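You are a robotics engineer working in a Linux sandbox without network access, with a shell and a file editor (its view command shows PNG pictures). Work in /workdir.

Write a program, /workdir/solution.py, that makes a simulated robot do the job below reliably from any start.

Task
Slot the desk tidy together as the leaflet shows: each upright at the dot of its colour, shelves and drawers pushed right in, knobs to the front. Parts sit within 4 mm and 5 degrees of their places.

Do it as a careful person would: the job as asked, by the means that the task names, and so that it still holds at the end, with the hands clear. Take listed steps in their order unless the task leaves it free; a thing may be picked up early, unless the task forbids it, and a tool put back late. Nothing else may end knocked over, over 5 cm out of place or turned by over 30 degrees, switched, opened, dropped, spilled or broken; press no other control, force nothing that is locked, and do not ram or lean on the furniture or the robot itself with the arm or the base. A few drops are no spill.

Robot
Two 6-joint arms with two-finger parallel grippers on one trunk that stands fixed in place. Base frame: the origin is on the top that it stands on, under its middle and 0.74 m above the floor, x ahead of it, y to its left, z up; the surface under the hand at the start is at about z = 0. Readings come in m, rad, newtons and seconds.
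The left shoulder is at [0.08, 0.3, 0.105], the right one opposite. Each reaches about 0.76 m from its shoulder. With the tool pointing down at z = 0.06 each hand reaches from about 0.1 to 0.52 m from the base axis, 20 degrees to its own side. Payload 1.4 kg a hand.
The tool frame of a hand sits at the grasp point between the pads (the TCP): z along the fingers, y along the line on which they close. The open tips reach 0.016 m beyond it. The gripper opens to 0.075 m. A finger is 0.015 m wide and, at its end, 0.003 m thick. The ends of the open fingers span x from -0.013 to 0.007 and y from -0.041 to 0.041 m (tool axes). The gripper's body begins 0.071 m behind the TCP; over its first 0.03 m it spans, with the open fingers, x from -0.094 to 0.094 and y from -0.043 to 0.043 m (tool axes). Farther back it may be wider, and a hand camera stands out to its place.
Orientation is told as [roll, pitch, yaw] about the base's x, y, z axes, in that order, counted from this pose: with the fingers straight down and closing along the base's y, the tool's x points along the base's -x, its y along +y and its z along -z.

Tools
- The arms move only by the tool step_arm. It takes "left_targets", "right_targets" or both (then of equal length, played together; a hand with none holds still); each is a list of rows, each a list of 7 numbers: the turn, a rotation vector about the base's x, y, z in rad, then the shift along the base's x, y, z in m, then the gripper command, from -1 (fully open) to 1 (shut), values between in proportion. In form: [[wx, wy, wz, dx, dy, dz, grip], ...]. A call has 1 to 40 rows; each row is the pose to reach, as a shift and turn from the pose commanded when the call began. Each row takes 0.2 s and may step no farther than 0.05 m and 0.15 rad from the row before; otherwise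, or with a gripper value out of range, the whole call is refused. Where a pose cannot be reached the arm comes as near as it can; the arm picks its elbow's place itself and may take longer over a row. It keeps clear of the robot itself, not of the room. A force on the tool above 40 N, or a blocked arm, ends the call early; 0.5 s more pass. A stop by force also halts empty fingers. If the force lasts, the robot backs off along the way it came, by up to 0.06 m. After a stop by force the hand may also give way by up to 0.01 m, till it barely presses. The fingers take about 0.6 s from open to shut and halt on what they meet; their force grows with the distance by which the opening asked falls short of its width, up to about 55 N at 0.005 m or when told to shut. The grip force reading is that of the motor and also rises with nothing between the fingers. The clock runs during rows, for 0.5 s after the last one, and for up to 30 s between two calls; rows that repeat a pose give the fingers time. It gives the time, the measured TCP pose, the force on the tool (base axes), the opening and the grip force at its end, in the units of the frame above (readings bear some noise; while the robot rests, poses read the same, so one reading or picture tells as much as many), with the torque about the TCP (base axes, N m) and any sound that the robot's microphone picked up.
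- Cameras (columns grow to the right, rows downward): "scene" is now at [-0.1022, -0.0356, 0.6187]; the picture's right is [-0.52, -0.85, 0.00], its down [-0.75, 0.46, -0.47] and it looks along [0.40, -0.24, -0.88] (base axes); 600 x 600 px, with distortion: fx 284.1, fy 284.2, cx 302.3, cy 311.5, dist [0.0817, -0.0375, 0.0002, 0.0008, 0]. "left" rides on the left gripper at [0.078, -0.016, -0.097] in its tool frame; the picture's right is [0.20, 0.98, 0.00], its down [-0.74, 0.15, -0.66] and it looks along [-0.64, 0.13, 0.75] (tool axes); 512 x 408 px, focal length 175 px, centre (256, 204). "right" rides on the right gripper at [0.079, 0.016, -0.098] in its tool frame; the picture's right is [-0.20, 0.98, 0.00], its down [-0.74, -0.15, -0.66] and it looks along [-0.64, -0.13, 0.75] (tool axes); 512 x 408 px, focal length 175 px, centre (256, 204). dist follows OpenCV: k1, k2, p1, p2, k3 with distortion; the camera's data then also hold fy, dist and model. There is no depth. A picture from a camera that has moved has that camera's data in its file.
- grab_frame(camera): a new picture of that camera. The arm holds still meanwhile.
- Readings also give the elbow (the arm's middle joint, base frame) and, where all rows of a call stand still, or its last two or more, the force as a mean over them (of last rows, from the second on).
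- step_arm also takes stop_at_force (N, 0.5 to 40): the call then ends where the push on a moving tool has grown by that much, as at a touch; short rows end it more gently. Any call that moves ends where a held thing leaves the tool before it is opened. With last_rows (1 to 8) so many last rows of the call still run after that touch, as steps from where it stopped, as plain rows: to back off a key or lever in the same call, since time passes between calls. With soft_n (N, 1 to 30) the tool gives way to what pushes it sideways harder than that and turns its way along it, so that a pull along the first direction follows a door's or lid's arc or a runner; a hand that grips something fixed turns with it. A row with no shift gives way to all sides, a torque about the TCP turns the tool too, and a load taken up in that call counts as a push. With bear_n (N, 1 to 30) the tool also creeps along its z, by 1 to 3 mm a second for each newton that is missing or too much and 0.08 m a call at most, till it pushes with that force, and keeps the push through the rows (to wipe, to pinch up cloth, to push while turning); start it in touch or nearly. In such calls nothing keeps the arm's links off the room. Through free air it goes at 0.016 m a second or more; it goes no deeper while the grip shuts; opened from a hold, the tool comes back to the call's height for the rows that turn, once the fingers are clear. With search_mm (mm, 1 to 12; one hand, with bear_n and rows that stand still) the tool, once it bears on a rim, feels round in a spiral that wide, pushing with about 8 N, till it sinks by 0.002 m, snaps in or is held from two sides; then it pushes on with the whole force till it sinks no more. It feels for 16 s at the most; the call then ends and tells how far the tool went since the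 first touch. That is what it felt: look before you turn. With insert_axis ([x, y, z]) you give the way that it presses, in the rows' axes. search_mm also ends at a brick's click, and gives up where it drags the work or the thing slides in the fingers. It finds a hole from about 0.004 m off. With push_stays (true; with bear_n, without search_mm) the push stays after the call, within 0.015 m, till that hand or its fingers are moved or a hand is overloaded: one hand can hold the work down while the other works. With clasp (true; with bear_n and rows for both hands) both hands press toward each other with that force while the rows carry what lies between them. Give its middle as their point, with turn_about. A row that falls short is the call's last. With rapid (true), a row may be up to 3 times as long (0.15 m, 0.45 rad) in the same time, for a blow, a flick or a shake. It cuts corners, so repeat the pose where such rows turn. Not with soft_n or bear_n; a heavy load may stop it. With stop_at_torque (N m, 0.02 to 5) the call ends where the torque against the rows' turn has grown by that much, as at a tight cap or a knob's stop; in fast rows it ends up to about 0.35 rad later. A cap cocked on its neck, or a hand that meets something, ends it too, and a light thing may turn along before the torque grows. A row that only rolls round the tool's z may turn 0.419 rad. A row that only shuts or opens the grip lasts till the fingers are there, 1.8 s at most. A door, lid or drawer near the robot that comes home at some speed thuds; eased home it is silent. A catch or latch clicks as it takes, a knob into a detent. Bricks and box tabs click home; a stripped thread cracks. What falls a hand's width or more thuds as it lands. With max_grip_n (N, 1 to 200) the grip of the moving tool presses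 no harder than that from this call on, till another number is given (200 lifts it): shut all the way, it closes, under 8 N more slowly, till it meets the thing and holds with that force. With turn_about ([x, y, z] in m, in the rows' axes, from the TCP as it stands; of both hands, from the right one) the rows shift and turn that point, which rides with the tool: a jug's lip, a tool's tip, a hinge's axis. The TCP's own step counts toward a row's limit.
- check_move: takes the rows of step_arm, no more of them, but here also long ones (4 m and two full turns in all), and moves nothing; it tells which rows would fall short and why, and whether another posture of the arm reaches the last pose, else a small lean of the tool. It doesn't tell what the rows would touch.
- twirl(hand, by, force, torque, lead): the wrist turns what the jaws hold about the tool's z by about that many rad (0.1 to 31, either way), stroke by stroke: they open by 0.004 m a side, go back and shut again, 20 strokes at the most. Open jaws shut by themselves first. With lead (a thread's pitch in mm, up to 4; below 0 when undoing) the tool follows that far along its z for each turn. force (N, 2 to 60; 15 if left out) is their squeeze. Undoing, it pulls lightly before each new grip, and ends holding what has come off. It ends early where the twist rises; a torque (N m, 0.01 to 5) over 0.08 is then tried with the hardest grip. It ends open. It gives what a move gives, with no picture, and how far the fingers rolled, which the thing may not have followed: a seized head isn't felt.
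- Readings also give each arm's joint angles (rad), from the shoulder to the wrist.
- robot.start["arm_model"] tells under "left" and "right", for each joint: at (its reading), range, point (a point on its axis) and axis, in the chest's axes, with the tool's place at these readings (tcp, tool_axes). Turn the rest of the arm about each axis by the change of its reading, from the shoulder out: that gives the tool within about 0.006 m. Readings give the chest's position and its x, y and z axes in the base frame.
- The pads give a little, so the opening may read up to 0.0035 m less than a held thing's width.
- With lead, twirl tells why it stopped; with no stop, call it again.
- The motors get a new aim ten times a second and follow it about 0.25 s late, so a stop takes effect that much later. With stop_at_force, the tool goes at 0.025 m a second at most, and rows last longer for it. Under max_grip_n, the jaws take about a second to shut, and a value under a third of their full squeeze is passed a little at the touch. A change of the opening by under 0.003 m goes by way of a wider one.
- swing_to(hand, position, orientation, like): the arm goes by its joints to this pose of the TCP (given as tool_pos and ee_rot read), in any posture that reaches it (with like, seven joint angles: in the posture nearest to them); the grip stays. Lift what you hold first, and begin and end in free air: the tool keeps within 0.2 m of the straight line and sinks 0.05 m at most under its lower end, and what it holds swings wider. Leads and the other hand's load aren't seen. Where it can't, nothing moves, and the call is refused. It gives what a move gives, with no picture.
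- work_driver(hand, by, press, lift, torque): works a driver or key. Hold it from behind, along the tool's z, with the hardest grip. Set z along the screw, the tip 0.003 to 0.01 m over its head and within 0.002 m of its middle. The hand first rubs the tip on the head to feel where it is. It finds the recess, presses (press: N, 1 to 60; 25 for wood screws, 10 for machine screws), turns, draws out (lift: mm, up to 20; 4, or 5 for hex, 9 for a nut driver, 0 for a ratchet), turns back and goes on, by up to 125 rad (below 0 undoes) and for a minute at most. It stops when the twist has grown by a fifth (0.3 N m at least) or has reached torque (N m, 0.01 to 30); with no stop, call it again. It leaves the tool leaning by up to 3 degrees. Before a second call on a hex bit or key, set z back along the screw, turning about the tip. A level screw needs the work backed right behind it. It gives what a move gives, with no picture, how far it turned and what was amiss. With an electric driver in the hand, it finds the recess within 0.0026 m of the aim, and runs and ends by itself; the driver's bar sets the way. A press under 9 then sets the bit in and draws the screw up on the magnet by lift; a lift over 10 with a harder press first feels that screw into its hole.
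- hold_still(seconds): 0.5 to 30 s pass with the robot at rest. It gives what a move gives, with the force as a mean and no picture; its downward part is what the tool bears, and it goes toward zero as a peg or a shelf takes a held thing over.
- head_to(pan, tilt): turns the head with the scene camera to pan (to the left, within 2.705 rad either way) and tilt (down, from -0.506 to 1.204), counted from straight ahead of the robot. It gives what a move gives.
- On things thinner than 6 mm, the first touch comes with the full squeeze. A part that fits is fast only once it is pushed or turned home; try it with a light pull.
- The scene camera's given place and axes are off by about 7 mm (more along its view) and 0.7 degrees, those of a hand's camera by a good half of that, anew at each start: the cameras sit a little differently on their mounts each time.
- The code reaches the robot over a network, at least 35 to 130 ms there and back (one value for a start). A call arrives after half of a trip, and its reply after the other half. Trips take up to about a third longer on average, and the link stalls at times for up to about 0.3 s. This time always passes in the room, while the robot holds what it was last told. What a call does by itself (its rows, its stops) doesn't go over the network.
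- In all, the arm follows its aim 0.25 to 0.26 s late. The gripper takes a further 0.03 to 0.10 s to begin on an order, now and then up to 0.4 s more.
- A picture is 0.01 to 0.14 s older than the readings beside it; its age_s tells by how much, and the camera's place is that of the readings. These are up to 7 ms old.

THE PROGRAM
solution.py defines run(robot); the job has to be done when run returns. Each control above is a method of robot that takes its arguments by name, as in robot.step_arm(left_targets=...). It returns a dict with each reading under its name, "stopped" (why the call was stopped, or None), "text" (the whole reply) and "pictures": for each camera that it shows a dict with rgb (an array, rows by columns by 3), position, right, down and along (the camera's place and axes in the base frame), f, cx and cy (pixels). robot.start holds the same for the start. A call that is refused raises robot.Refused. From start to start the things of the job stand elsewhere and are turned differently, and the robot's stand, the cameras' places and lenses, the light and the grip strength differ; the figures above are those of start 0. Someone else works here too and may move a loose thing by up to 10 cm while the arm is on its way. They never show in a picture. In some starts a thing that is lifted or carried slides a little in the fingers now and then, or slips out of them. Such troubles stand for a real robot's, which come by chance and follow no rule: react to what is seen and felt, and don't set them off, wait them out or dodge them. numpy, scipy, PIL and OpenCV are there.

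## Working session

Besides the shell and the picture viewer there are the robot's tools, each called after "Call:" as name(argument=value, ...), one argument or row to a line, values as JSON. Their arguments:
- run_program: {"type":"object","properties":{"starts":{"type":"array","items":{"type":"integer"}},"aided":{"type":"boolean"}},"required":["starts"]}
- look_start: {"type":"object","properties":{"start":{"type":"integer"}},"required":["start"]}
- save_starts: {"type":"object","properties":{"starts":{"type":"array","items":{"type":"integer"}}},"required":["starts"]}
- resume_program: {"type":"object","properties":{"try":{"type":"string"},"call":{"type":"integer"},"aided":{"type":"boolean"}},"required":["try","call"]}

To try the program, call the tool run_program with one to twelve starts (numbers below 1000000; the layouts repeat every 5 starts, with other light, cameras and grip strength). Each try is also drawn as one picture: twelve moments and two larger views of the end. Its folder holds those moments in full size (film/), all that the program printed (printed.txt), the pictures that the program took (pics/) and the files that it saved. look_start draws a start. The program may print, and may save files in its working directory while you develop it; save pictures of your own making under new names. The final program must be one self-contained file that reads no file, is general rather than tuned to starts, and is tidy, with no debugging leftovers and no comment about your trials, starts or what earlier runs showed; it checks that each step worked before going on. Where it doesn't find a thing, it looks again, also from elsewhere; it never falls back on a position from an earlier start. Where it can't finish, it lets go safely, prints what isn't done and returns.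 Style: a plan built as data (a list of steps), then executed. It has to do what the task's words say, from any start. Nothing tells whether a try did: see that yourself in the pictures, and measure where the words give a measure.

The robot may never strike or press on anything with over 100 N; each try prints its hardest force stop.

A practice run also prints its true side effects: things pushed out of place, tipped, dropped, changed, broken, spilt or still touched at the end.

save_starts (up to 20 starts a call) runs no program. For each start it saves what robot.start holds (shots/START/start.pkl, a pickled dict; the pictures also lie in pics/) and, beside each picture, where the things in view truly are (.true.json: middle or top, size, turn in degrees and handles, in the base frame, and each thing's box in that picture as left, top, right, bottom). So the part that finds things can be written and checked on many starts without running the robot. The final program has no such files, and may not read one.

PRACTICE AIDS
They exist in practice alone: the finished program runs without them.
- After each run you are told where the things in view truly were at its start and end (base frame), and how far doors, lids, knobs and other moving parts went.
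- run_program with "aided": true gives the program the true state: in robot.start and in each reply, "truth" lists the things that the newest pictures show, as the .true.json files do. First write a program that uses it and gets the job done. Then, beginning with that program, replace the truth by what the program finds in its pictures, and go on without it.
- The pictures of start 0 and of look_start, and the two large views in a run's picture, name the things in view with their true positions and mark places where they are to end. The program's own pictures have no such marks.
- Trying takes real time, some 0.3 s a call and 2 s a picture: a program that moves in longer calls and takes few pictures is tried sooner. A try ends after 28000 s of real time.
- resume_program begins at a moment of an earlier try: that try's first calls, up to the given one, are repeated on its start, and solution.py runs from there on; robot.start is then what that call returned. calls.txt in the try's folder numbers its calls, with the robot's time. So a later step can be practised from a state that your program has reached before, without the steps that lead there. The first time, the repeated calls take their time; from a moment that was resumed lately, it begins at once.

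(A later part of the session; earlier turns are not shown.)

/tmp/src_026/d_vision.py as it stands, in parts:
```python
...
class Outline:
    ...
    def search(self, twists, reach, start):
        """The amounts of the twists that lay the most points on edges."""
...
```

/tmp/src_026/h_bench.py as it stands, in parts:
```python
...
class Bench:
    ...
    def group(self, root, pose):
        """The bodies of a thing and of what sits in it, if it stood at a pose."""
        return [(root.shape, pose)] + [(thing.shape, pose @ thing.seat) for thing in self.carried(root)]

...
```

```bash
cd /workdir; cat dev/lib.py; cat dev/d2.py; cat dev/prelude.py; cat dev/e6.py; ls runs | tail -40
```

```text
import glob,pickle,sys,time
for f in sorted(glob.glob('/workdir/src/[a-y]_*.py')): exec(compile(open(f).read(),f,'exec'))
np.set_printoptions(precision=3,suppress=True,linewidth=170)
def load(run): return pickle.load(open(glob.glob(f'/workdir/runs/{run}*/log.pkl')[0],'rb'))
def draw(view,bodies,others=(),s=3,box=None,rot=True,pad=15,gain=1.0):
    o=Outline(view,bodies,others,2)
    im=np.clip(view.rgb[...,::-1]*gain,0,255).astype(np.uint8)
    if box is None:
        box=[0,0,*view.size] if not o.count else [*np.maximum(o.pixels.min(0)-pad,0).astype(int),*np.minimum(o.pixels.max(0)+pad,view.size).astype(int)]
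    c=cv2.resize(im[box[1]:box[3],box[0]:box[2]],None,fx=s,fy=s,interpolation=cv2.INTER_CUBIC)
    if o.count:
        m,_=o.support(np.zeros(o.count),0.8)
        for p,k in zip(o.pixels,m):
            q=((p-box[:2]+0.5)*s-0.5)*8
            cv2.circle(c,(int(q[0]),int(q[1])),8,(0,255,0) if k>0.4 else (0,0,255),-1,cv2.LINE_AA,3)
    return c[::-1,::-1].copy() if rot else c
def show(ims,cols=2,out='/workdir/v/a.png',maxw=1600):
    h=max(i.shape[0] for i in ims); w=max(i.shape[1] for i in ims)
    ims=[cv2.copyMakeBorder(i,0,h-i.shape[0],0,w-i.shape[1],0) for i in ims]
    while len(ims)%cols: ims.append(np.zeros_like(ims[0]))
    im=np.vstack([np.hstack(ims[i:i+cols]) for i in range(0,len(ims),cols)])
    k=min(1,maxw/im.shape[1],maxw/im.shape[0])
    if k<1: im=cv2.resize(im,None,fx=k,fy=k,interpolation=cv2.INTER_AREA)
    cv2.imwrite(out,im)
def tw(T): t=pose_twist(T); return np.round(np.r_[t[:3]/MM,t[3:]/DEG],2)
exec(open('/workdir/dev/prelude.py').read())
class FakeRobot: start=pickle.load(open('/workdir/shots/3/start.pkl','rb'))
_b=None
def shapes():
    global _b
    if _b is None: _b={k:t.shape for k,t in Bench(FakeRobot).things.items()}
    return _b
def entry(e):
    v=View.__new__(View); v.rgb=(e['rgb'] if e['rgb'].ndim==3 else cv2.imdecode(e['rgb'],1)).astype(np.float32)
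    for k in ('focal','centre','dist','read','pose'): setattr(v,k,e[k].copy())
    v.size=np.array(v.rgb.shape[1::-1]); v.blind=np.unpackbits(e['blind']).reshape(v.rgb.shape[:2]).astype(bool)
    S=shapes()
    return v,[(S[n],p) for n,p in e["bodies"] if n in S],[(S[n],p) for n,p in e["others"] if n in S]
import json
def picture(path):
    p=json.load(open(path[:-4]+'.json')); p['rgb']=cv2.imread(path)[...,::-1].copy(); return p
def bench(n):
    b=Bench(FakeRobot); set_layout(b,n); return b
from lib import *
import lib, os
def rounds(L):
    """groups of (tag, entries) for consecutive 'drop' pictures"""
    out=[]
    for e in L:
        if not e['tag'].startswith('drop'): continue
        if out and out[-1][-1]['tag']==e['tag'] and np.allclose(out[-1][-1]['bodies'][0][1],e['bodies'][0][1]): out[-1].append(e)
        else: out.append([e])
    return out
if __name__=='__main__':
  ims=[]
  for run in sys.argv[1:]:
    run,*only=run.split('@')
    for G in rounds(load(run)):
        if only and only[0] not in G[0]['tag']: continue
        E=[entry(e) for e in G]; views=[e[0] for e in E]; shape,pose=E[0][1][0]; others=[o for o in E[0][2] if o[1][2,3]>-0.1]
        t=time.time(); c=apply(pose,shape.middle)[:2]
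        lib.debug=print if len(only)>1 else lambda *a:None
        lumps=[apply(p,s.hull.corners) for s,p in others if s.paint!=PAINT_INDEX["pine"]]+[leaflet_zone(y,y+.1).corners for y in np.arange(-1,1,.1) if shape.paint==0]
        q,p=likely_lie(views,(shape,pose),others,lumps,np.clip(c+[[-0.25],[0.25]],*TABLE),0.2 if 'base' in G[0]['tag'] else 0.03)
        print(run,G[0]['tag'],round(G[0]['t']),len(G),round(time.time()-t,1),'s',round(q,2),tw(p@shift(*shape.middle)),'low',round(apply(p,shape.hull.corners)[:,2].min()/MM,1))
        v=max(views,key=lambda v:Outline(v,[(shape,p)],others,2).count)
        im=draw(v,[(shape,p)],others,s=3,rot=False,pad=45); kk=380/max(im.shape[:2]); im=cv2.resize(im,None,fx=kk,fy=kk,interpolation=cv2.INTER_AREA); cv2.putText(im,run[2:3]+run[9:]+G[0]['tag'][4:]+' %.2f'%q,(5,15),0,.5,(0,255,255)); ims.append(im)
  show(ims,4,maxw=1600,out=os.environ.get('OUT','/workdir/v/a.png'))
import pickle, sys
np.set_printoptions(precision=2, suppress=True, linewidth=170)
LOG = []
def tw(T):
    t = pose_twist(T); return np.round(np.r_[t[:3] / MM, t[3:] / DEG], 2)
NOW = [0]
DEBUG = open('debug.txt', 'w', buffering=1) if __name__ != '__main__' and 'STUB' not in globals() else None
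np.set_printoptions(legacy='1.25')
def debug(*a): print(f'{NOW[0]:6.1f}', *a, file=DEBUG)
NAMES = {}
def keep(tag, view, bodies, others, fit=None):
    if not hasattr(view, 'kept'): view.kept = cv2.imencode('.jpg', view.rgb.round().astype(np.uint8), [cv2.IMWRITE_JPEG_QUALITY, 96])[1]
    LOG.append(dict(tag=tag, t=NOW[0], rgb=view.kept, focal=view.focal, centre=view.centre, dist=view.dist, read=view.read, pose=view.pose.copy(), blind=np.packbits(view.blind),
        bodies=[(NAMES.get(id(s)), p) for s, p in bodies], others=[(NAMES.get(id(s)), p) for s, p in others], motion=None if fit is None else fit.motion, quality=None if fit is None else fit.quality))
TRACE = []
def trace(a):
    r = a.reply; h = a.hand; NOW[0] = r['t']
    if r['stopped'] or 'reach' in r['text'] or 'sound' in r['text'] or 'heard' in r['text']: debug('NOTE', r['stopped'], [l for l in r['text'].split('\n') if not l.startswith(('left_', 'right_', 'chest', 'head', 't:'))])
    TRACE.append(dict(hand=h, t=r['t'], aim=a.aim.copy(), reading=a.joints.copy(), way=a.way.copy(), force=a.force.copy(), torque=np.array(r[h + '_torque']), q=np.array(r[h + '_joint angles']), pos=np.array(r[h+'_tool_pos']), text=r['text'][-300:]))
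def which_layout(robot):
    L = robot.start.get('truth', [dict(name='desk tidy base', centre=(0.247, 0.114))])
    while isinstance(L, dict): L = L.get('things') or L.get('scene') or sum((v if isinstance(v, list) else [] for v in L.values()), [])
    c = [t['centre'] for t in L if t['name'] == 'desk tidy base'][0]
    return int(np.argmin([np.hypot(c[0] - x, c[1] - y) for x, y, _ in LAYOUTS['base']]))
def save_log():
    pickle.dump(TRACE, open('trace.pkl', 'wb'))
    pickle.dump(LOG, open('log.pkl', 'wb'))
TRUE = {'desk tidy base': 'base', 'long board holder': 'long holder', 'short board holder': 'short holder', 'desk tidy leaflet': 'leaflet',
        'pink mini drawer': 'pink drawer', 'green mini drawer': 'mint drawer', 'purple mini drawer': 'purple drawer'}
LAYOUTS = {'base': [(0.257,-0.309,-95),(0.297,0.102,-74),(0.248,0.089,-84),(0.247,0.114,-91),(0.259,0.105,-112)],
 'long holder': [(0.42,-0.063,-93),(0.387,0.402,-89),(0.416,0.364,-94),(0.421,0.387,-90),(0.386,0.404,-75)],
 'short holder': [(0.327,-0.526,-90),(0.318,-0.13,-65),(0.2,-0.143,-88),(0.235,-0.119,-73),(0.146,-0.13,-68)],
 'shelf rest': [(0.171,-0.009,-65),(0.194,0.38,-69),(0.24,0.366,-85),(0.223,0.405,-77),(0.192,0.385,-101)],
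 'pink drawer': [(0.18,-0.607,-117),(0.205,-0.274,-92),(0.224,-0.276,-92),(0.22,-0.269,-87),(0.237,-0.275,-94)],
 'mint drawer': [(0.194,-0.76,-120),(0.276,-0.393,-54),(0.199,-0.367,-89),(0.197,-0.368,-118),(0.254,-0.379,-55)],
 'purple drawer': [(0.452,-0.693,-85),(0.416,-0.303,-103),(0.362,-0.252,-83),(0.405,-0.18,-102),(0.48,-0.176,-73)]}
def set_layout(b, n):
    T = b.things
    NAMES.update({id(t.shape): k for k, t in T.items()})
    for k, v in LAYOUTS.items():
        T[k].put(None, on_table(v[n][0], v[n][1], v[n][2] * DEG) @ shift(y=0.006 * ('drawer' in k)))
    for c, x in (('green', -57), ('red', -19), ('blue', 19), ('yellow', 57)): T[c + ' upright'].put(T['short holder'], shift(x * MM))
_kit = unpacked_kit
def unpacked_kit():
    things = _kit(); NAMES.update({id(t.shape): k for k, t in things.items()}); return things

def checkpoint(b, number):
    if 'STUB' in globals(): return ''
    name = lambda c: None if c is None else 'Ground' if c is Ground else getattr(c, 'name', None) or c.hand
    state = dict(number=number, t=NOW[0], things={k: (name(t.carrier), t.seat, t.place) for k, t in b.things.items()}, fitted={PLAN.index(s): p.name for s, p in b.fitted.items()}, doubt=b.doubt.matrix, head=(b.head.read, b.head.fix),
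                 arms=[{k: v for k, v in vars(a).items() if k not in ('robot', 'link', 'told', 'reply')} for a in b.arms], links=[vars(a.link) for a in b.arms])
    pickle.dump(state, open(f'state{number}.pkl', 'wb')); return ''
def restore(b, state):
    owners = {**b.things, **{a.hand: a for a in b.arms}, None: None, 'Ground': Ground}
    for k, (c, seat, place) in state['things'].items(): t = b.things[k]; t.carrier, t.seat, t.place = owners[c], seat, place
    b.fitted = {PLAN[k]: b.things[p] for k, p in state['fitted'].items()}
    b.doubt.matrix = state['doubt']; b.head.read, b.head.fix = state['head']
    for a, v, l in zip(b.arms, state['arms'], state['links']): vars(a).update(v); vars(a.link).update(l)
# drop test: the whole logic, with a drop after the first lift of some parts
FAR_AT, ARMED, LOST = [None], [False], [False]
_move, _pick = Arm.move, pick
def move(arm, path):
    if FAR_AT[0] is None: return _move(arm, path)
    path = np.array(path); pos = arm.link.pose(path)[:, :3, 3]
    n = int(np.searchsorted(np.r_[0, np.cumsum(norm(np.diff(pos, axis=0)))], FAR_AT[0]))
    if np.abs(path[-1] - PARKED).max() < .1: return _move(arm, path)
    if n > 1: _move(arm, path[:n])
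    debug('DROP', round(FAR_AT[0], 2), tw(arm.pose)); FAR_AT[0] = None
    arm.set_fingers(min(arm.opening + 0.008, 0.075)); arm.send([arm.aim] * 3); LOST[0] = True; arm.set_fingers(0); LOST[0] = False
    raise Trouble('dropped')
Arm.move = move
def pick(b, hold):
    FAR_AT[0] = None
    ok = _pick(b, hold)
    if ok and ARMED[0]: ARMED[0] = False; FAR_AT[0] = max(RNG.uniform(-0.03, 0.32), 0)
    return ok
def run(robot):
    global RNG
    b = Bench(robot); RNG = np.random.default_rng(SEED + int(abs(robot.start['left_tool_pos'][0] * 1e4 + robot.start['right_tool_pos'][1] * 1e4 + robot.start['pictures']['scene']['rgb'].sum())))
    mode = MODE or 'ADDD'[int(RNG.integers(4))]
    todo = {'D': [(k, k == 1 or 8 < k < 15) for k in range(17)], 'A': [(0, 0), (1, 0), (3, 1), (4, 1), (5, 1), (6, 1), (2, 1)], 'B': [(k, k > 6) for k in range(15)], 'C': [(k, k > 2) for k in range(15)]}[mode]
    try:
        for number, drop in todo:
            step = PLAN[number]; ARMED[0] = drop
            debug('STEP', number, step.title, checkpoint(b, number))
            try:
                attempt(b, step); print(mode, number, 'ok', round(NOW[0]))
            except Trouble as t:
                print(mode, number, 'FAILED', t, round(NOW[0])); debug('FAILED', t); FAR_AT[0] = None; let_go(b)
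                if number < 2 or b.hold: return
    finally: save_log()
021_start39
021_start42
021_start43
021_start44
021_start70
022_start47
022_start48
022_start49
022_start51
022_start56
022_start71
022_start85
023_start0
023_start2
023_start3
023_start4
023_start6
024_start0
024_start2
024_start3
024_start4
024_start6
025_start0
025_start2
025_start3
025_start4
025_start6
025_start7
025_start8
025_start9
026_start0
026_start11
026_start2
026_start20
026_start3
026_start4
026_start6
026_start7
026_start8
026_start9
```

```bash
cd /workdir; grep -h "held .* drawer" runs/02[1-6]*/debug.txt | head -5; for d in runs/02[1-6]*; do grep -n "held .* drawer" $d/debug.txt | awk -v d=$d '{print d, $0}' ; done | python3 -c "
import sys,re
for l in sys.stdin:
    m=re.search(r'drawer ([\d.]+) (\d+) \[(.*)\]',l)
    if not m: continue
    q=float(m.group(1)); v=[float(x) for x in m.group(3).split()]
    if abs(v[2])>8 and q>0.6: print(l.strip()[:170])
" | head -70
```

```text
1154.7   held pink drawer 0.79 232 [ 0.3  -0.07 -0.59 -0.01  0.28 -0.19]
1154.7   held pink drawer 0.8 232 [ 0.3  -0.08 -0.62 -0.02  0.32 -0.19]
1160.6   held pink drawer 0.81 232 [ 0.22 -0.07 -0.78 -0.12  0.43 -0.26]
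1160.6   held pink drawer 0.8 232 [ 0.19 -0.06 -0.76 -0.11  0.58 -0.29]
1186.0   held pink drawer 0.75 179 [ 0.99  0.05  0.32  0.01  1.24 -0.34]
runs/022_start85 1795:1696.1   held purple drawer 0.77 181 [  1.86  -0.2  -23.7   -0.5    1.88  -0.34]
runs/025_start3 1771:1501.2   held pink drawer 0.84 237 [ -1.23  -0.   -24.02  -0.18   1.4    0.51]
runs/025_start3 1940:1719.5   held mint drawer 0.85 238 [  2.23   0.11 -23.27  -0.19   1.2   -0.56]
runs/026_start0 3036:2606.1   held purple drawer 0.8 186 [  3.29   0.05 -21.84   0.06   1.58   0.25]
runs/026_start2 1859:1663.2   held mint drawer 0.63 217 [  1.88  -0.15 -12.32  -0.64  -4.52  -1.6 ]
runs/026_start2 1860:1663.2   held mint drawer 0.87 222 [ -1.77  -0.03 -21.42  -0.93  -1.06  -1.68]
runs/026_start2 2084:1877.0   held purple drawer 0.68 206 [  0.18  -0.04 -21.63   0.18   2.31  -0.61]
runs/026_start2 2130:1915.3   held purple drawer 0.62 177 [ -0.9    0.33 -10.32   0.87  14.24  -0.26]
runs/026_start2 2143:1919.8   held purple drawer 0.62 175 [  0.99   0.03 -10.98   0.02  15.35  -0.8 ]
runs/026_start2 2156:1926.3   held purple drawer 0.63 174 [ -0.11   0.31 -10.76   0.84  15.36  -0.5 ]
runs/026_start2 2177:1951.3   held purple drawer 0.62 127 [ -0.65   0.5  -10.29   1.07  14.65  -0.32]
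runs/026_start20 2449:2193.0   held purple drawer 0.77 186 [ -1.12   0.02 -24.3    0.37   3.22   0.9 ]
runs/026_start4 1686:1530.5   held pink drawer 0.85 230 [ -0.15  -0.1  -24.14  -0.13   1.63   0.96]
runs/026_start6 1842:1592.1   held pink drawer 0.84 234 [  0.66  -0.06 -11.41  -0.14  -0.19   0.4 ]
runs/026_start6 2571:2205.4   held purple drawer 0.73 200 [  1.14  -0.16 -19.    -0.13   0.99   0.28]
runs/026_start6 2576:2214.9   held purple drawer 0.72 210 [  1.1   -0.16 -19.25  -0.16   1.52   0.3 ]
runs/026_start6 2577:2214.9   held purple drawer 0.63 217 [  0.33  -0.1  -18.96  -0.31  -3.59  -0.18]
runs/026_start6 2584:2217.3   held purple drawer 0.72 212 [  1.02  -0.17 -19.1   -0.19   1.24   0.22]
runs/026_start6 2585:2217.3   held purple drawer 0.62 214 [  1.07  -0.22 -18.43  -0.24  -0.34  -0.07]
runs/026_start6 2593:2221.8   held purple drawer 0.74 210 [  1.08  -0.2  -19.23  -0.21   1.6    0.19]
runs/026_start6 2594:2221.8   held purple drawer 0.64 219 [  0.63  -0.08 -19.11  -0.34  -3.4   -0.34]
runs/026_start6 2609:2241.0   held purple drawer 0.72 209 [  0.98  -0.14 -19.12  -0.16   1.45   0.19]
runs/026_start6 2617:2245.6   held purple drawer 0.74 210 [  1.23  -0.2  -19.31  -0.12   1.46   0.31]
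runs/026_start6 2618:2245.6   held purple drawer 0.61 214 [  0.82  -0.19 -18.46  -0.12  -0.13  -0.05]
runs/026_start6 2624:2247.9   held purple drawer 0.74 210 [  1.21  -0.19 -19.29  -0.16   1.48   0.27]
runs/026_start6 2635:2259.3   held purple drawer 0.72 208 [  1.04  -0.18 -19.21  -0.13   1.6    0.2 ]
runs/026_start6 2644:2263.8   held purple drawer 0.72 207 [  1.16  -0.22 -19.27  -0.17   1.66   0.2 ]
runs/026_start6 2663:2290.0   held purple drawer 0.72 211 [  0.91  -0.16 -19.02  -0.22   1.31   0.23]
runs/026_start6 2664:2290.0   held purple drawer 0.64 218 [  0.84  -0.16 -19.44  -0.46  -2.11  -0.12]
runs/026_start6 2675:2304.8   held purple drawer 0.73 207 [  1.07  -0.22 -19.21  -0.15   1.61   0.14]
runs/026_start6 2676:2304.8   held purple drawer 0.7 209 [  0.85  -0.08 -18.78   0.06   0.56   0.5 ]
runs/026_start6 2683:2309.4   held purple drawer 0.73 208 [  1.13  -0.17 -19.31  -0.14   1.65   0.24]
runs/026_start6 2684:2309.4   held purple drawer 0.66 218 [  0.96  -0.16 -19.53  -0.37  -1.75  -0.19]
runs/026_start6 2689:2310.8   held purple drawer 0.73 207 [  1.16  -0.2  -19.3   -0.12   1.59   0.23]
runs/026_start6 2712:2334.6   held purple drawer 0.71 147 [  0.98  -0.09 -19.11  -0.07   1.65   0.52]
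runs/026_start7 1878:1898.9   held mint drawer 0.88 219 [ -3.08  -0.13 -22.63  -0.15  -1.2    1.41]
runs/026_start8 1601:1456.8   held pink drawer 0.83 238 [ -4.8    0.06 -22.88  -0.22   0.91   0.13]
runs/026_start8 1788:1684.6   held mint drawer 0.83 237 [  0.87   0.06 -22.47  -0.08   0.1   -0.18]
runs/026_start8 1959:1880.2   held purple drawer 0.75 211 [  0.22   0.07 -20.21  -0.07   1.15  -1.2 ]
```

```bash
cd /workdir; sed -n 1780,1815p runs/022_start85/debug.txt | cut -c1-190; echo ------; sed -n 1590,1620p runs/026_start8/debug.txt | cut -c1-190
```

```text
1682.0 find right purple drawer 0.77 236 [ 0.54 -1.86  0.71  0.15 -0.32 -2.65]
1682.0   learn purple drawer 3 3.5
1682.0   offsets [-0.03 -0.19 -0.46  0.98 -1.08 -2.73] place [ 456.13 -696.53  -85.18] seen [ 0.6  -0.1   0.4   0.08 -0.16 -0.08]
1683.8 find right purple drawer 0.71 211 [ 1.81  0.67  2.07  0.03 -0.44 -0.55]
1683.8   learn purple drawer 0 3.2
1683.8   offsets [-0.02 -0.14 -0.43  0.97 -1.13 -2.71] place [ 456.56 -696.71  -85.39] seen [ 1.37  0.44  1.81  0.04 -0.35 -0.33]
1685.0   settle [-0.25  6.35 -6.9   7.04  5.41 -3.04] [ 1. -1.  1. -1.  1.  1.] 2.08
1686.0   settle [-0.72  3.25 -6.09  7.97 -4.1  -2.82] [ 1.  1. -1.  1.  1. -1.] 0.68
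1689.8 gripped purple drawer [-2.09 -0.93 -2.26 -0.04 -0.07 -0.09] 0.0483
1692.7   settle [ 0.2  -3.91  1.89 -4.56 -0.31  4.84] [ 1.  1. -1.  1. -1. -1.] 1.83
1692.7   held purple drawer 0.72 165 [ 1.31  0.13 -0.4   0.06  1.06  0.79]
1692.7   held purple drawer 0.75 166 [ 2.07 -0.03 -0.56  0.07  1.12  0.83]
1692.7 travel right 0.025 2 0.22 [-1.04  0.61  1.41  0.76  1.07 -0.88]
1696.1   held purple drawer 0.28 166 [ 0.55  0.26 -0.67 -0.02 -0.13  0.04]
1696.1   held purple drawer 0.41 168 [ 1.57  0.09 -8.98  0.06  3.53 -0.03]
1696.1   held purple drawer 0.77 181 [  1.86  -0.2  -23.7   -0.5    1.88  -0.34]
1697.6   settle [ 2.35 -4.66  3.9  -4.61 -4.44 -2.75] [-1.  1. -1.  1. -1. -1.] 2.27
1698.6   settle [-1.28 -4.4   6.24 -9.28  1.98  0.36] [ 1. -1.  1. -1. -1. -1.] 1.31
1704.7 find right purple drawer 0.72 204 [ 3.13  1.66  1.74  0.24 -0.22  0.41]
1704.7   learn purple drawer 0 1.0
1704.7   offsets [-0.03 -0.11 -0.38  0.98 -1.1  -2.71] place [ 391.02 -689.01  -89.63] seen [ 0.77  0.54  1.44  0.18 -0.17  0.01]
1704.7 hold push in the purple drawer purple drawer right 2 46 0.22
1706.3 travel right 0.025 2 0.39 [-0.92  0.93  0.59  1.44  1.38 -0.86]
1710.9 find right purple drawer 0.84 240 [-1.82  0.13 -0.42 -0.08 -0.18  0.05]
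1710.9   learn purple drawer 0 1.9
1710.9   offsets [-0.03 -0.14 -0.21  0.89 -1.17 -2.75] place [ 391.41 -687.51  -89.55] seen [-0.48  0.11 -0.34 -0.05 -0.1   0.02]
1712.7 find right purple drawer 0.8 241 [ 0.27  1.04  1.28  0.13 -0.31 -0.  ]
1712.7   learn purple drawer 0 1.0
1712.7   offsets [-0.04 -0.09 -0.19  0.91 -1.2  -2.76] place [ 391.73 -687.28  -89.56] seen [ 0.25  0.71  1.03  0.1  -0.22  0.01]
1713.9   settle [ 0.78  1.34 -0.11  0.63 -1.05  1.49] [-1. -1.  1. -1. -1. -1.] 0.88
1717.5 gripped purple drawer [ 0.95  1.6   1.65 -0.24  0.41 -0.05] 0.048
1720.3   settle [-0.96 -0.64 11.45 -4.41  1.16 -1.26] [-1.  1. -1.  1. -1.  1.] 3.13
1720.3   held purple drawer 0.69 214 [-0.07 -0.12 -0.06 -0.    0.11  0.13]
1720.3   held purple drawer 0.69 214 [-0.08 -0.12 -0.09 -0.01  0.1   0.14]
1720.3 travel right 0.025 4 1.08 [ 0.39 -0.2   2.14  1.29  1.95  1.89]
1733.5 find right base 0.58 630 [ 4.41  1.45 -0.94  0.16 -0.84 -0.63]
------
1438.8   offsets [-0.38  0.29  0.61  0.88 -0.64 -1.02] place [ 222.6  -266.81  -86.67] seen [ 0.26 -0.82 -0.82 -0.37 -0.06  0.06]
1440.0   settle [-1.98  0.04  0.56  1.69 -2.48 -2.56] [ 1.  1.  1. -1.  1.  1.] 0.55
1443.5 gripped pink drawer [-0.45 -0.37  0.54  0.04  0.09  0.18] 0.048
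1446.2   settle [-0.11  6.56 -1.31 -2.05  1.83  2.66] [ 1. -1. -1.  1. -1.  1.] 1.37
1446.2   held pink drawer 0.84 226 [-0.27  0.1   0.39 -0.32  0.3  -0.06]
1446.2   held pink drawer 0.84 226 [-0.26  0.1   0.33 -0.32  0.4  -0.07]
1446.2 travel right 0.025 2 0.18 [-0.28  0.31  1.89  1.21  1.42  0.49]
1449.6 DROP 0.24 [ 294.02 -313.77   45.25  -61.49 -149.33  -10.21]
1453.5 TROUBLE dropped
1453.5 travel right 0.025 2 0.18 [0.13 0.26 1.97 1.23 1.55 0.08]
1456.8   held pink drawer 0.23 229 [ 0.46 -0.7  -0.5   0.11 -0.12  0.44]
1456.8   held pink drawer 0.83 238 [ -4.8    0.06 -22.88  -0.22   0.91   0.13]
1458.3   settle [ 3.47 -3.34 -1.25 14.28  5.33  1.31] [ 1. -1. -1.  1.  1.  1.] 3.52
1459.3   settle [ 1.39 -3.25  1.32  0.92 -2.81  1.5 ] [ 1. -1. -1.  1.  1.  1.] 1.08
1465.0 find right pink drawer 0.88 247 [-0.27 -2.29  0.16 -0.48 -0.09  0.17]
1465.0   learn pink drawer 0 1.9
1465.0   offsets [-0.39  0.24  0.56  0.82 -0.66 -1.03] place [ 220.72 -266.68  -86.43] seen [ 0.12 -0.99 -0.12 -0.32 -0.06 -0.01]
1465.0 travel right 0.025 2 0.72 [-0.3  -0.87  1.9  -0.5   1.57  0.  ]
1474.9 find head base 0.66 748 [-0.37  0.32  0.16  0.03 -0.01  0.05]
1474.9   learn base 0 0.1
1474.9   offsets [  6.9   -7.99 -10.32  -0.38  -0.61   0.39] place [325.1  159.24 -37.41] seen [0. 0. 0. 0. 0. 0.]
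1474.9 find head shelf rest 0.85 272 [ 0.15 -0.29 -0.27 -0.01 -0.02  0.01]
1474.9   learn shelf rest 0 0.1
1474.9   offsets [  6.9   -7.99 -10.32  -0.38  -0.61   0.39] place [225.35 407.83 -76.62] seen [0. 0. 0. 0. 0. 0.]
1474.9 find head long holder 0.86 111 [-0.28  0.18  0.04  0.01 -0.    0.01]
1474.9   learn long holder 0 0.1
1474.9   offsets [  6.9   -7.99 -10.32  -0.38  -0.61   0.39] place [422.66 390.09 -90.21] seen [0. 0. 0. 0. 0. 0.]
1474.9 find head short holder 0.82 129 [ 0.    0.02 -0.28 -0.02  0.02 -0.02]
1474.9   learn short holder 0 0.1
1474.9   offsets [  6.9   -7.99 -10.32  -0.38  -0.61   0.39] place [ 235.94 -117.29  -73.52] seen [0. 0. 0. 0. 0. 0.]
1474.9 find head pink drawer 0.85 135 [-1.27  4.2   0.22  0.05 -0.   -0.88]
```

```bash
cd /workdir; grep -n "STEP\|TROUBLE\|NOTE\|DROP\|FALLEN\|hold push\|stopover\|handover\|== tuck\|tuck trouble\|FAILED" runs/026_start6/debug.txt | sed -n '/STEP 12/,$p' | cut -c1-230
```

```text
1803:1570.7 STEP 12 push in the pink drawer 
1829:1570.7 hold push in the pink drawer pink drawer right 0 40
1830:1570.7 stopover pink drawer right [ 230.   -212.46    0.     -0.     -0.   -135.  ]
1844:1595.1 DROP 0.29 [ 254.22 -237.89   55.98  -61.37 -148.82  -10.63]
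1845:1599.2 TROUBLE dropped
1893:1628.3 FALLEN pink drawer 0.94 [ 230.41 -213.15    0.27    0.28   -0.29 -134.05] [ 0.23 -0.21  0.02]
1920:1641.8 hold push in the pink drawer pink drawer right 0 40
1939:1669.6 == tuck pink drawer 0 [1 1 1]
1949:1676.4 NOTE stopped in row 3 (right hand): the force on the tool passed its limit at 42 N (the readings are from after the stop) (hand on the robot's body); the commanded pose is now the measured one ["right joints allow a tu
1950:1676.4 tuck trouble the right arm was stopped on its way
1951:1678.1 NOTE None ["right hand out of reach, approached as far as the arm can: row 1 (row 1: the arm would meet the robot's body; short by 0.004 m and 0.0 rad)", "right joints allow a turn about the tool's z of: [1.222, 0.0]",
1952:1678.1 == tuck pink drawer 1 [-1  1  1]
1955:1683.7 NOTE None ["right hand out of reach, approached as far as the arm can: row 3 (row 3: the arm would meet the robot's body; short by 0.01 m and 0.052 rad)", "right joints allow a turn about the tool's z of: [0.698, 0.0]"
1957:1684.5 NOTE None ["right hand out of reach, approached as far as the arm can: row 1 (row 1: the arm would meet the robot's body; short by 0.013 m and 0.035 rad)", "right joints allow a turn about the tool's z of: [0.698, 0.0]
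1964:1685.6 NOTE None ["right hand out of reach, approached as far as the arm can: row 1 (row 1: the arm would meet the robot's body; short by 0.012 m and 0.052 rad)", "right joints allow a turn about the tool's z of: [0.698, 0.0]
1966:1686.4 NOTE None ["right hand out of reach, approached as far as the arm can: row 1 (row 1: the arm would meet the robot's body; short by 0.012 m and 0.052 rad)", "right joints allow a turn about the tool's z of: [0.698, 0.0]
1968:1687.2 NOTE None ["right hand out of reach, approached as far as the arm can: row 1 (row 1: the arm would meet the robot's body; short by 0.012 m and 0.052 rad)", "right joints allow a turn about the tool's z of: [0.698, 0.0]
1970:1688.0 NOTE None ["right hand out of reach, approached as far as the arm can: row 1 (row 1: the arm would meet the robot's body; short by 0.012 m and 0.052 rad)", "right joints allow a turn about the tool's z of: [0.698, 0.0]
1977:1689.0 NOTE None ["right hand out of reach, approached as far as the arm can: row 1 (row 1: the arm would meet the robot's body; short by 0.012 m and 0.052 rad)", "right joints allow a turn about the tool's z of: [0.698, 0.0]
1979:1689.8 NOTE None ["right hand out of reach, approached as far as the arm can: row 1 (row 1: the arm would meet the robot's body; short by 0.012 m and 0.052 rad)", "right joints allow a turn about the tool's z of: [0.698, 0.0]
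1981:1690.6 NOTE None ["right hand out of reach, approached as far as the arm can: row 1 (row 1: the arm would meet the robot's body; short by 0.012 m and 0.052 rad)", "right joints allow a turn about the tool's z of: [0.698, 0.0]
1983:1691.4 NOTE None ["right hand out of reach, approached as far as the arm can: row 1 (row 1: the arm would meet the robot's body; short by 0.012 m and 0.052 rad)", "right joints allow a turn about the tool's z of: [0.698, 0.0]
1986:1692.2 NOTE None ["right hand out of reach, approached as far as the arm can: row 1 (row 1: the arm would meet the robot's body; short by 0.029 m and 0.122 rad)", "right joints allow a turn about the tool's z of: [0.698, 0.0]
1988:1693.0 NOTE None ["right hand out of reach, approached as far as the arm can: row 1 (row 1: the arm would meet the robot's body; short by 0.028 m and 0.122 rad)", "right joints allow a turn about the tool's z of: [0.698, 0.0]
1989:1693.8 NOTE None ["right hand out of reach, approached as far as the arm can: row 1 (row 1: the arm would meet the robot's body; short by 0.034 m and 0.122 rad)", "right joints allow a turn about the tool's z of: [0.698, 0.0]
1991:1694.5 NOTE None ["right hand out of reach, approached as far as the arm can: row 1 (row 1: the arm would meet the robot's body; short by 0.042 m and 0.122 rad)", "right joints allow a turn about the tool's z of: [0.698, 0.0]
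1993:1695.3 NOTE None ["right hand out of reach, approached as far as the arm can: row 1 (row 1: the arm would meet the robot's body; short by 0.036 m and 0.087 rad)", "right joints allow a turn about the tool's z of: [0.698, 0.0]
1995:1697.9 == tuck pink drawer 2 [1 1 1]
1996:1698.7 NOTE None ["right hand out of reach, approached as far as the arm can: row 1 (row 1: the arm would meet the robot's body; short by 0.007 m and 0.035 rad)", "right joints allow a turn about the tool's z of: [0.524, 0.0]
1998:1700.0 NOTE stopped in row 2 (right hand): the force on the tool passed its limit at 41 N (the readings are from after the stop) (hand on the robot's body); the commanded pose is now the measured one ["right hand out of reach
1999:1700.0 tuck trouble the right arm was stopped on its way
2000:1702.6 == tuck pink drawer 3 [-1  1  1]
2003:1707.6 NOTE None ["right hand out of reach, approached as far as the arm can: row 1 (row 1: the arm would meet the robot's body; short by 0.008 m and 0.035 rad)", "right joints allow a turn about the tool's z of: [0.698, 0.0]
2005:1708.3 NOTE None ["right hand out of reach, approached as far as the arm can: row 1 (row 1: the arm would meet the robot's body; short by 0.013 m and 0.052 rad)", "right joints allow a turn about the tool's z of: [0.698, 0.0]
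2012:1709.4 NOTE None ["right hand out of reach, approached as far as the arm can: row 1 (row 1: the arm would meet the robot's body; short by 0.013 m and 0.035 rad)", "right joints allow a turn about the tool's z of: [0.698, 0.0]
2014:1710.2 NOTE None ["right hand out of reach, approached as far as the arm can: row 1 (row 1: the arm would meet the robot's body; short by 0.012 m and 0.035 rad)", "right joints allow a turn about the tool's z of: [0.698, 0.0]
2016:1711.0 NOTE None ["right hand out of reach, approached as far as the arm can: row 1 (row 1: the arm would meet the robot's body; short by 0.012 m and 0.035 rad)", "right joints allow a turn about the tool's z of: [0.698, 0.0]
2018:1711.8 NOTE None ["right hand out of reach, approached as far as the arm can: row 1 (row 1: the arm would meet the robot's body; short by 0.012 m and 0.035 rad)", "right joints allow a turn about the tool's z of: [0.698, 0.0]
2025:1712.9 NOTE None ["right hand out of reach, approached as far as the arm can: row 1 (row 1: the arm would meet the robot's body; short by 0.012 m and 0.035 rad)", "right joints allow a turn about the tool's z of: [0.698, 0.0]
2027:1713.7 NOTE None ["right hand out of reach, approached as far as the arm can: row 1 (row 1: the arm would meet the robot's body; short by 0.013 m and 0.035 rad)", "right joints allow a turn about the tool's z of: [0.698, 0.0]
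2029:1714.5 NOTE None ["right hand out of reach, approached as far as the arm can: row 1 (row 1: the arm would meet the robot's body; short by 0.012 m and 0.035 rad)", "right joints allow a turn about the tool's z of: [0.698, 0.0]
2031:1715.3 NOTE None ["right hand out of reach, approached as far as the arm can: row 1 (row 1: the arm would meet the robot's body; short by 0.012 m and 0.035 rad)", "right joints allow a turn about the tool's z of: [0.698, 0.0]
2034:1716.1 NOTE None ["right hand out of reach, approached as far as the arm can: row 1 (row 1: the arm would meet the robot's body; short by 0.024 m and 0.122 rad)", "right joints allow a turn about the tool's z of: [0.698, 0.0]
2036:1716.9 NOTE None ["right hand out of reach, approached as far as the arm can: row 1 (row 1: the arm would meet the robot's body; short by 0.026 m and 0.122 rad)", "right joints allow a turn about the tool's z of: [0.698, 0.0]
2037:1717.7 NOTE None ["right hand out of reach, approached as far as the arm can: row 1 (row 1: the arm would meet the robot's body; short by 0.031 m and 0.122 rad)", "right joints allow a turn about the tool's z of: [0.698, 0.0]
2039:1718.8 NOTE stopped in row 3 (right hand): the force on the tool passed its limit at 42 N (the readings are from after the stop) (hand on the robot's body); the commanded pose is now the measured one ["right joints allow a tu
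2040:1718.8 tuck trouble the right arm was stopped
2041:1720.6 NOTE None ["right hand out of reach, approached as far as the arm can: row 1 (row 1: the arm would meet the robot's body; short by 0.014 m and 0.07 rad)", "right joints allow a turn about the tool's z of: [1.047, 0.0]"
2042:1720.6 == tuck pink drawer 4 [1 1 1]
2043:1721.4 NOTE None ["right hand out of reach, approached as far as the arm can: row 1 (row 1: the arm would meet the robot's body; short by 0.005 m and 0.052 rad)", "right joints allow a turn about the tool's z of: [1.047, 0.0]
2045:1722.2 NOTE None ["right hand out of reach, approached as far as the arm can: row 1 (row 1: the arm would meet the robot's body; short by 0.006 m and 0.052 rad)", "right joints allow a turn about the tool's z of: [1.047, 0.0]
2047:1723.0 NOTE None ["right hand out of reach, approached as far as the arm can: row 1 (row 1: the arm would meet the robot's body; short by 0.006 m and 0.052 rad)", "right joints allow a turn about the tool's z of: [1.047, 0.0]
2049:1723.8 NOTE None ["right hand out of reach, approached as far as the arm can: row 1 (row 1: the arm would meet the robot's body; short by 0.006 m and 0.052 rad)", "right joints allow a turn about the tool's z of: [1.047, 0.0]
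2057:1723.8 tuck trouble the base does not show under the hand
2058:1727.3 NOTE None ["right hand out of reach, approached as far as the arm can: row 1 (row 1: the arm would meet the robot's body; short by 0.007 m and 0.017 rad)", "right joints allow a turn about the tool's z of: [1.047, 0.0]
2059:1727.3 == tuck pink drawer 5 [-1  1  1]
2082:1737.2 tuck trouble the base does not show under the hand
2083:1741.5 == tuck pink drawer 6 [1 1 1]
2091:1743.5 tuck trouble the base does not show under the hand
2092:1748.0 == tuck pink drawer 7 [-1  1  1]
2100:1750.0 tuck trouble the base does not show under the hand
2101:1754.2 TROUBLE the pink drawer does not go in
2143:1782.7 hold push in the pink drawer pink drawer left 1 58
2162:1816.6 == tuck pink drawer 0 [1 1 1]
2224:1892.6 STEP 13 push in the mint drawer 
2252:1892.6 hold push in the mint drawer mint drawer right 0 40
2266:1918.6 DROP 0.15 [ 367.25 -378.75  123.72  -49.33  134.05   -4.31]
2267:1922.8 TROUBLE dropped
2314:1947.8 FALLEN mint drawer 0.85 [ 427.69 -366.93    0.17   -0.32   -0.27 -108.55] [ 0.42 -0.36  0.02]
2343:1959.4 hold push in the mint drawer mint drawer right 0 40
2344:1959.4 stopover mint drawer right [ 350.   -364.16    0.     -0.     -0.   -112.5 ]
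2368:1995.0 hold push in the mint drawer mint drawer right 0 40
2387:2020.2 == tuck mint drawer 0 [1 1 1]
2454:2118.5 STEP 14 push in the purple drawer 
2476:2118.5 hold push in the purple drawer purple drawer right 0 56
2490:2141.6 DROP 0.1 [ 391.65 -209.4    80.62    4.45  147.58    1.65]
2491:2145.8 TROUBLE dropped
2535:2172.4 FALLEN purple drawer 0.87 [ 437.96 -210.87    0.17   -0.2     0.07  -92.74] [ 0.43 -0.21  0.02]
2558:2184.5 hold push in the purple drawer purple drawer right 0 56
2578:2214.9 == tuck purple drawer 0 [1 1 1]
2612:2243.9 == tuck purple drawer 1 [-1  1  1]
2630:2257.5 == tuck purple drawer 2 [1 1 1]
2678:2308.1 == tuck purple drawer 3 [-1  1  1]
2742:2395.7 STEP 15 check the shelves and drawers 
2785:2458.0 STEP 16 press the back board upright 
```

```bash
cd /workdir; grep -n "STEP\|TROUBLE\|NOTE\|DROP\|FALLEN\|hold push\|stopover\|handover\|tuck trouble\|FAILED" runs/026_start0/debug.txt | sed -n '/STEP 9/,$p' | cut -c1-230
```

```text
1136: 928.7 STEP 9 push in the left shelf 
1165: 928.7 hold push in the left shelf shelf 3 right 2 66
1180: 952.8 DROP 0.16 [152.9   -0.37  65.71 -59.34 135.07  21.52]
1181: 956.9 TROUBLE dropped
1237:1010.6 FALLEN shelf 3 0.83 [181.64  31.14  20.43  -1.68   0.22 -41.46] [0.18 0.03 0.02]
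1267:1022.5 hold push in the left shelf shelf 2 right 0 58
1350:1154.3 STEP 10 push in the lower right shelf 
1379:1154.3 hold push in the lower right shelf shelf 3 right 1 42
1439:1216.5 FALLEN shelf 3 0.81 [181.41 114.14  13.92 -15.     6.95 -53.27] [0.18 0.11 0.02]
1440:1216.5 hold push in the lower right shelf shelf 3 left 1 42
1450:1241.1 DROP 0.28 [311.27  56.73  57.65 -91.99 133.36  11.8 ]
1451:1245.2 TROUBLE dropped
1505:1274.3 FALLEN shelf 3 0.86 [330.06 101.07   0.63  -0.73  -0.04 -22.31] [0.33 0.1  0.  ]
1535:1285.9 hold push in the lower right shelf shelf 1 right 0 58
1536:1285.9 stopover shelf 1 right [213.33 -90.39  14.     0.     0.   -64.36]
1563:1320.8 hold push in the lower right shelf shelf 1 right 0 58
1643:1447.7 STEP 11 push in the upper right shelf 
1672:1447.7 hold push in the upper right shelf shelf 3 right 2 72
1673:1447.7 stopover shelf 3 left [392.42 -15.96  20.    -0.    -0.   -92.25]
1681:1468.7 NOTE stopped in row 4 (left hand): the force on the tool passed its limit at 40 N (the readings are from after the stop); the commanded pose is now the measured one ["left joints allow a turn about the tool's z of: [4.
1682:1468.7 TROUBLE the left arm was stopped on its way
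1736:1496.7 FALLEN shelf 3 0.89 [330.05 101.24   0.81  -0.95   0.   -22.19] [0.33 0.1  0.  ]
1766:1508.3 hold push in the upper right shelf shelf 3 right 2 72
1767:1508.3 stopover shelf 3 left [392.47 -16.14  20.    -0.    -0.   -92.22]
1777:1529.9 DROP 0.01 [337.26  82.55  50.15 -84.23 128.3   18.16]
1778:1534.4 TROUBLE dropped
1834:1593.3 FALLEN shelf 3 0.85 [342.67  88.25   0.5   -0.39   0.39 -25.17] [0.34 0.09 0.  ]
1864:1606.1 hold push in the upper right shelf shelf 3 right 2 72
1865:1606.1 stopover shelf 3 right [392.52 -16.28  20.    -0.    -0.   -92.23]
1885:1638.8 hold push in the upper right shelf shelf 3 right 2 72
1975:1765.5 STEP 12 push in the pink drawer 
2004:1765.5 hold push in the pink drawer pink drawer right 1 58
2019:1788.7 DROP 0.04 [ 174.38 -602.02   68.81   30.13  140.91  -14.83]
2020:1792.6 TROUBLE dropped
2068:1819.3 FALLEN pink drawer 0.92 [ 208.3  -622.88    0.44   -0.4     0.52 -106.32] [ 0.2  -0.62  0.02]
2098:1831.2 hold push in the pink drawer pink drawer right 1 58
2182:1975.8 STEP 13 push in the mint drawer 
2205:1975.8 hold push in the mint drawer mint drawer right 0 40
2222:2003.7 DROP 0.32 [ 403.12 -659.3   214.38   -0.83  135.04  -22.15]
2223:2005.1 NOTE None ["right joints allow a turn about the tool's z of: [2.793, -1.396]", 'heard: thud', 'stops so far: 1, the hardest at 40 N']
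2224:2007.8 TROUBLE dropped
2266:2032.2 FALLEN mint drawer 0.25 [ 206.25 -762.3     0.2    -0.28    0.05 -119.22] [ 0.2  -0.76  0.02]
2291:2048.2 FALLEN mint drawer 0.47 [ 206.25 -762.3     0.2    -0.28    0.05 -119.22] [ 0.2  -0.76  0.02]
2316:2064.6 FALLEN mint drawer 0.3 [ 206.25 -762.3     0.2    -0.28    0.05 -119.22] [ 0.2  -0.76  0.02]
2341:2080.2 FALLEN mint drawer 0.31 [ 206.25 -762.3     0.2    -0.28    0.05 -119.22] [ 0.2  -0.76  0.02]
2359:2094.8 hold push in the mint drawer mint drawer right 0 40
2405:2133.9 FALLEN mint drawer 0.0 [ 206.25 -762.3     0.2    -0.28    0.05 -119.22] [ 0.2  -0.76  0.02]
2430:2151.5 FALLEN mint drawer 0.0 [ 206.25 -762.3     0.2    -0.28    0.05 -119.22] [ 0.2  -0.76  0.02]
2455:2170.1 FALLEN mint drawer 0.23 [ 206.25 -762.3     0.2    -0.28    0.05 -119.22] [ 0.2  -0.76  0.02]
2480:2185.9 FALLEN mint drawer 0.2 [ 206.25 -762.3     0.2    -0.28    0.05 -119.22] [ 0.2  -0.76  0.02]
2481:2185.9 TROUBLE the mint drawer is not to be found
2523:2219.4 FALLEN mint drawer 0.0 [ 206.25 -762.3     0.2    -0.28    0.05 -119.22] [ 0.2  -0.76  0.02]
2548:2236.9 FALLEN mint drawer 0.0 [ 206.25 -762.3     0.2    -0.28    0.05 -119.22] [ 0.2  -0.76  0.02]
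2573:2255.6 FALLEN mint drawer 0.37 [ 206.25 -762.3     0.2    -0.28    0.05 -119.22] [ 0.2  -0.76  0.02]
2598:2271.4 FALLEN mint drawer 0.25 [ 206.25 -762.3     0.2    -0.28    0.05 -119.22] [ 0.2  -0.76  0.02]
2616:2286.1 hold push in the mint drawer mint drawer right 1 58
2662:2322.3 FALLEN mint drawer 0.0 [ 206.25 -762.3     0.2    -0.28    0.05 -119.22] [ 0.2  -0.76  0.02]
2687:2339.7 FALLEN mint drawer 0.0 [ 206.25 -762.3     0.2    -0.28    0.05 -119.22] [ 0.2  -0.76  0.02]
2712:2358.4 FALLEN mint drawer 0.23 [ 206.25 -762.3     0.2    -0.28    0.05 -119.22] [ 0.2  -0.76  0.02]
2737:2374.4 FALLEN mint drawer 0.26 [ 206.25 -762.3     0.2    -0.28    0.05 -119.22] [ 0.2  -0.76  0.02]
2738:2374.4 TROUBLE the mint drawer is not to be found
2780:2407.7 FALLEN mint drawer 0.0 [ 206.25 -762.3     0.2    -0.28    0.05 -119.22] [ 0.2  -0.76  0.02]
2805:2425.1 FALLEN mint drawer 0.0 [ 206.25 -762.3     0.2    -0.28    0.05 -119.22] [ 0.2  -0.76  0.02]
2830:2443.6 FALLEN mint drawer 0.23 [ 206.25 -762.3     0.2    -0.28    0.05 -119.22] [ 0.2  -0.76  0.02]
2855:2459.6 FALLEN mint drawer 0.37 [ 206.25 -762.3     0.2    -0.28    0.05 -119.22] [ 0.2  -0.76  0.02]
2873:2474.1 hold push in the mint drawer mint drawer right 3 68
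2919:2509.7 FALLEN mint drawer 0.0 [ 206.25 -762.3     0.2    -0.28    0.05 -119.22] [ 0.2  -0.76  0.02]
2944:2527.4 FALLEN mint drawer 0.0 [ 206.25 -762.3     0.2    -0.28    0.05 -119.22] [ 0.2  -0.76  0.02]
2969:2545.8 FALLEN mint drawer 0.27 [ 206.25 -762.3     0.2    -0.28    0.05 -119.22] [ 0.2  -0.76  0.02]
2994:2561.9 FALLEN mint drawer 0.21 [ 206.25 -762.3     0.2    -0.28    0.05 -119.22] [ 0.2  -0.76  0.02]
2995:2561.9 FAILED the mint drawer is not to be found
2997:2576.5 STEP 14 push in the purple drawer 
3014:2576.5 hold push in the purple drawer purple drawer right 1 64
3031:2599.4 DROP 0.0 [ 425.76 -698.57   41.36   -5.55  145.01    1.21]
3032:2604.5 TROUBLE dropped
3058:2623.7 hold push in the purple drawer purple drawer right 1 64
3150:2770.1 STEP 15 check the shelves and drawers 
```

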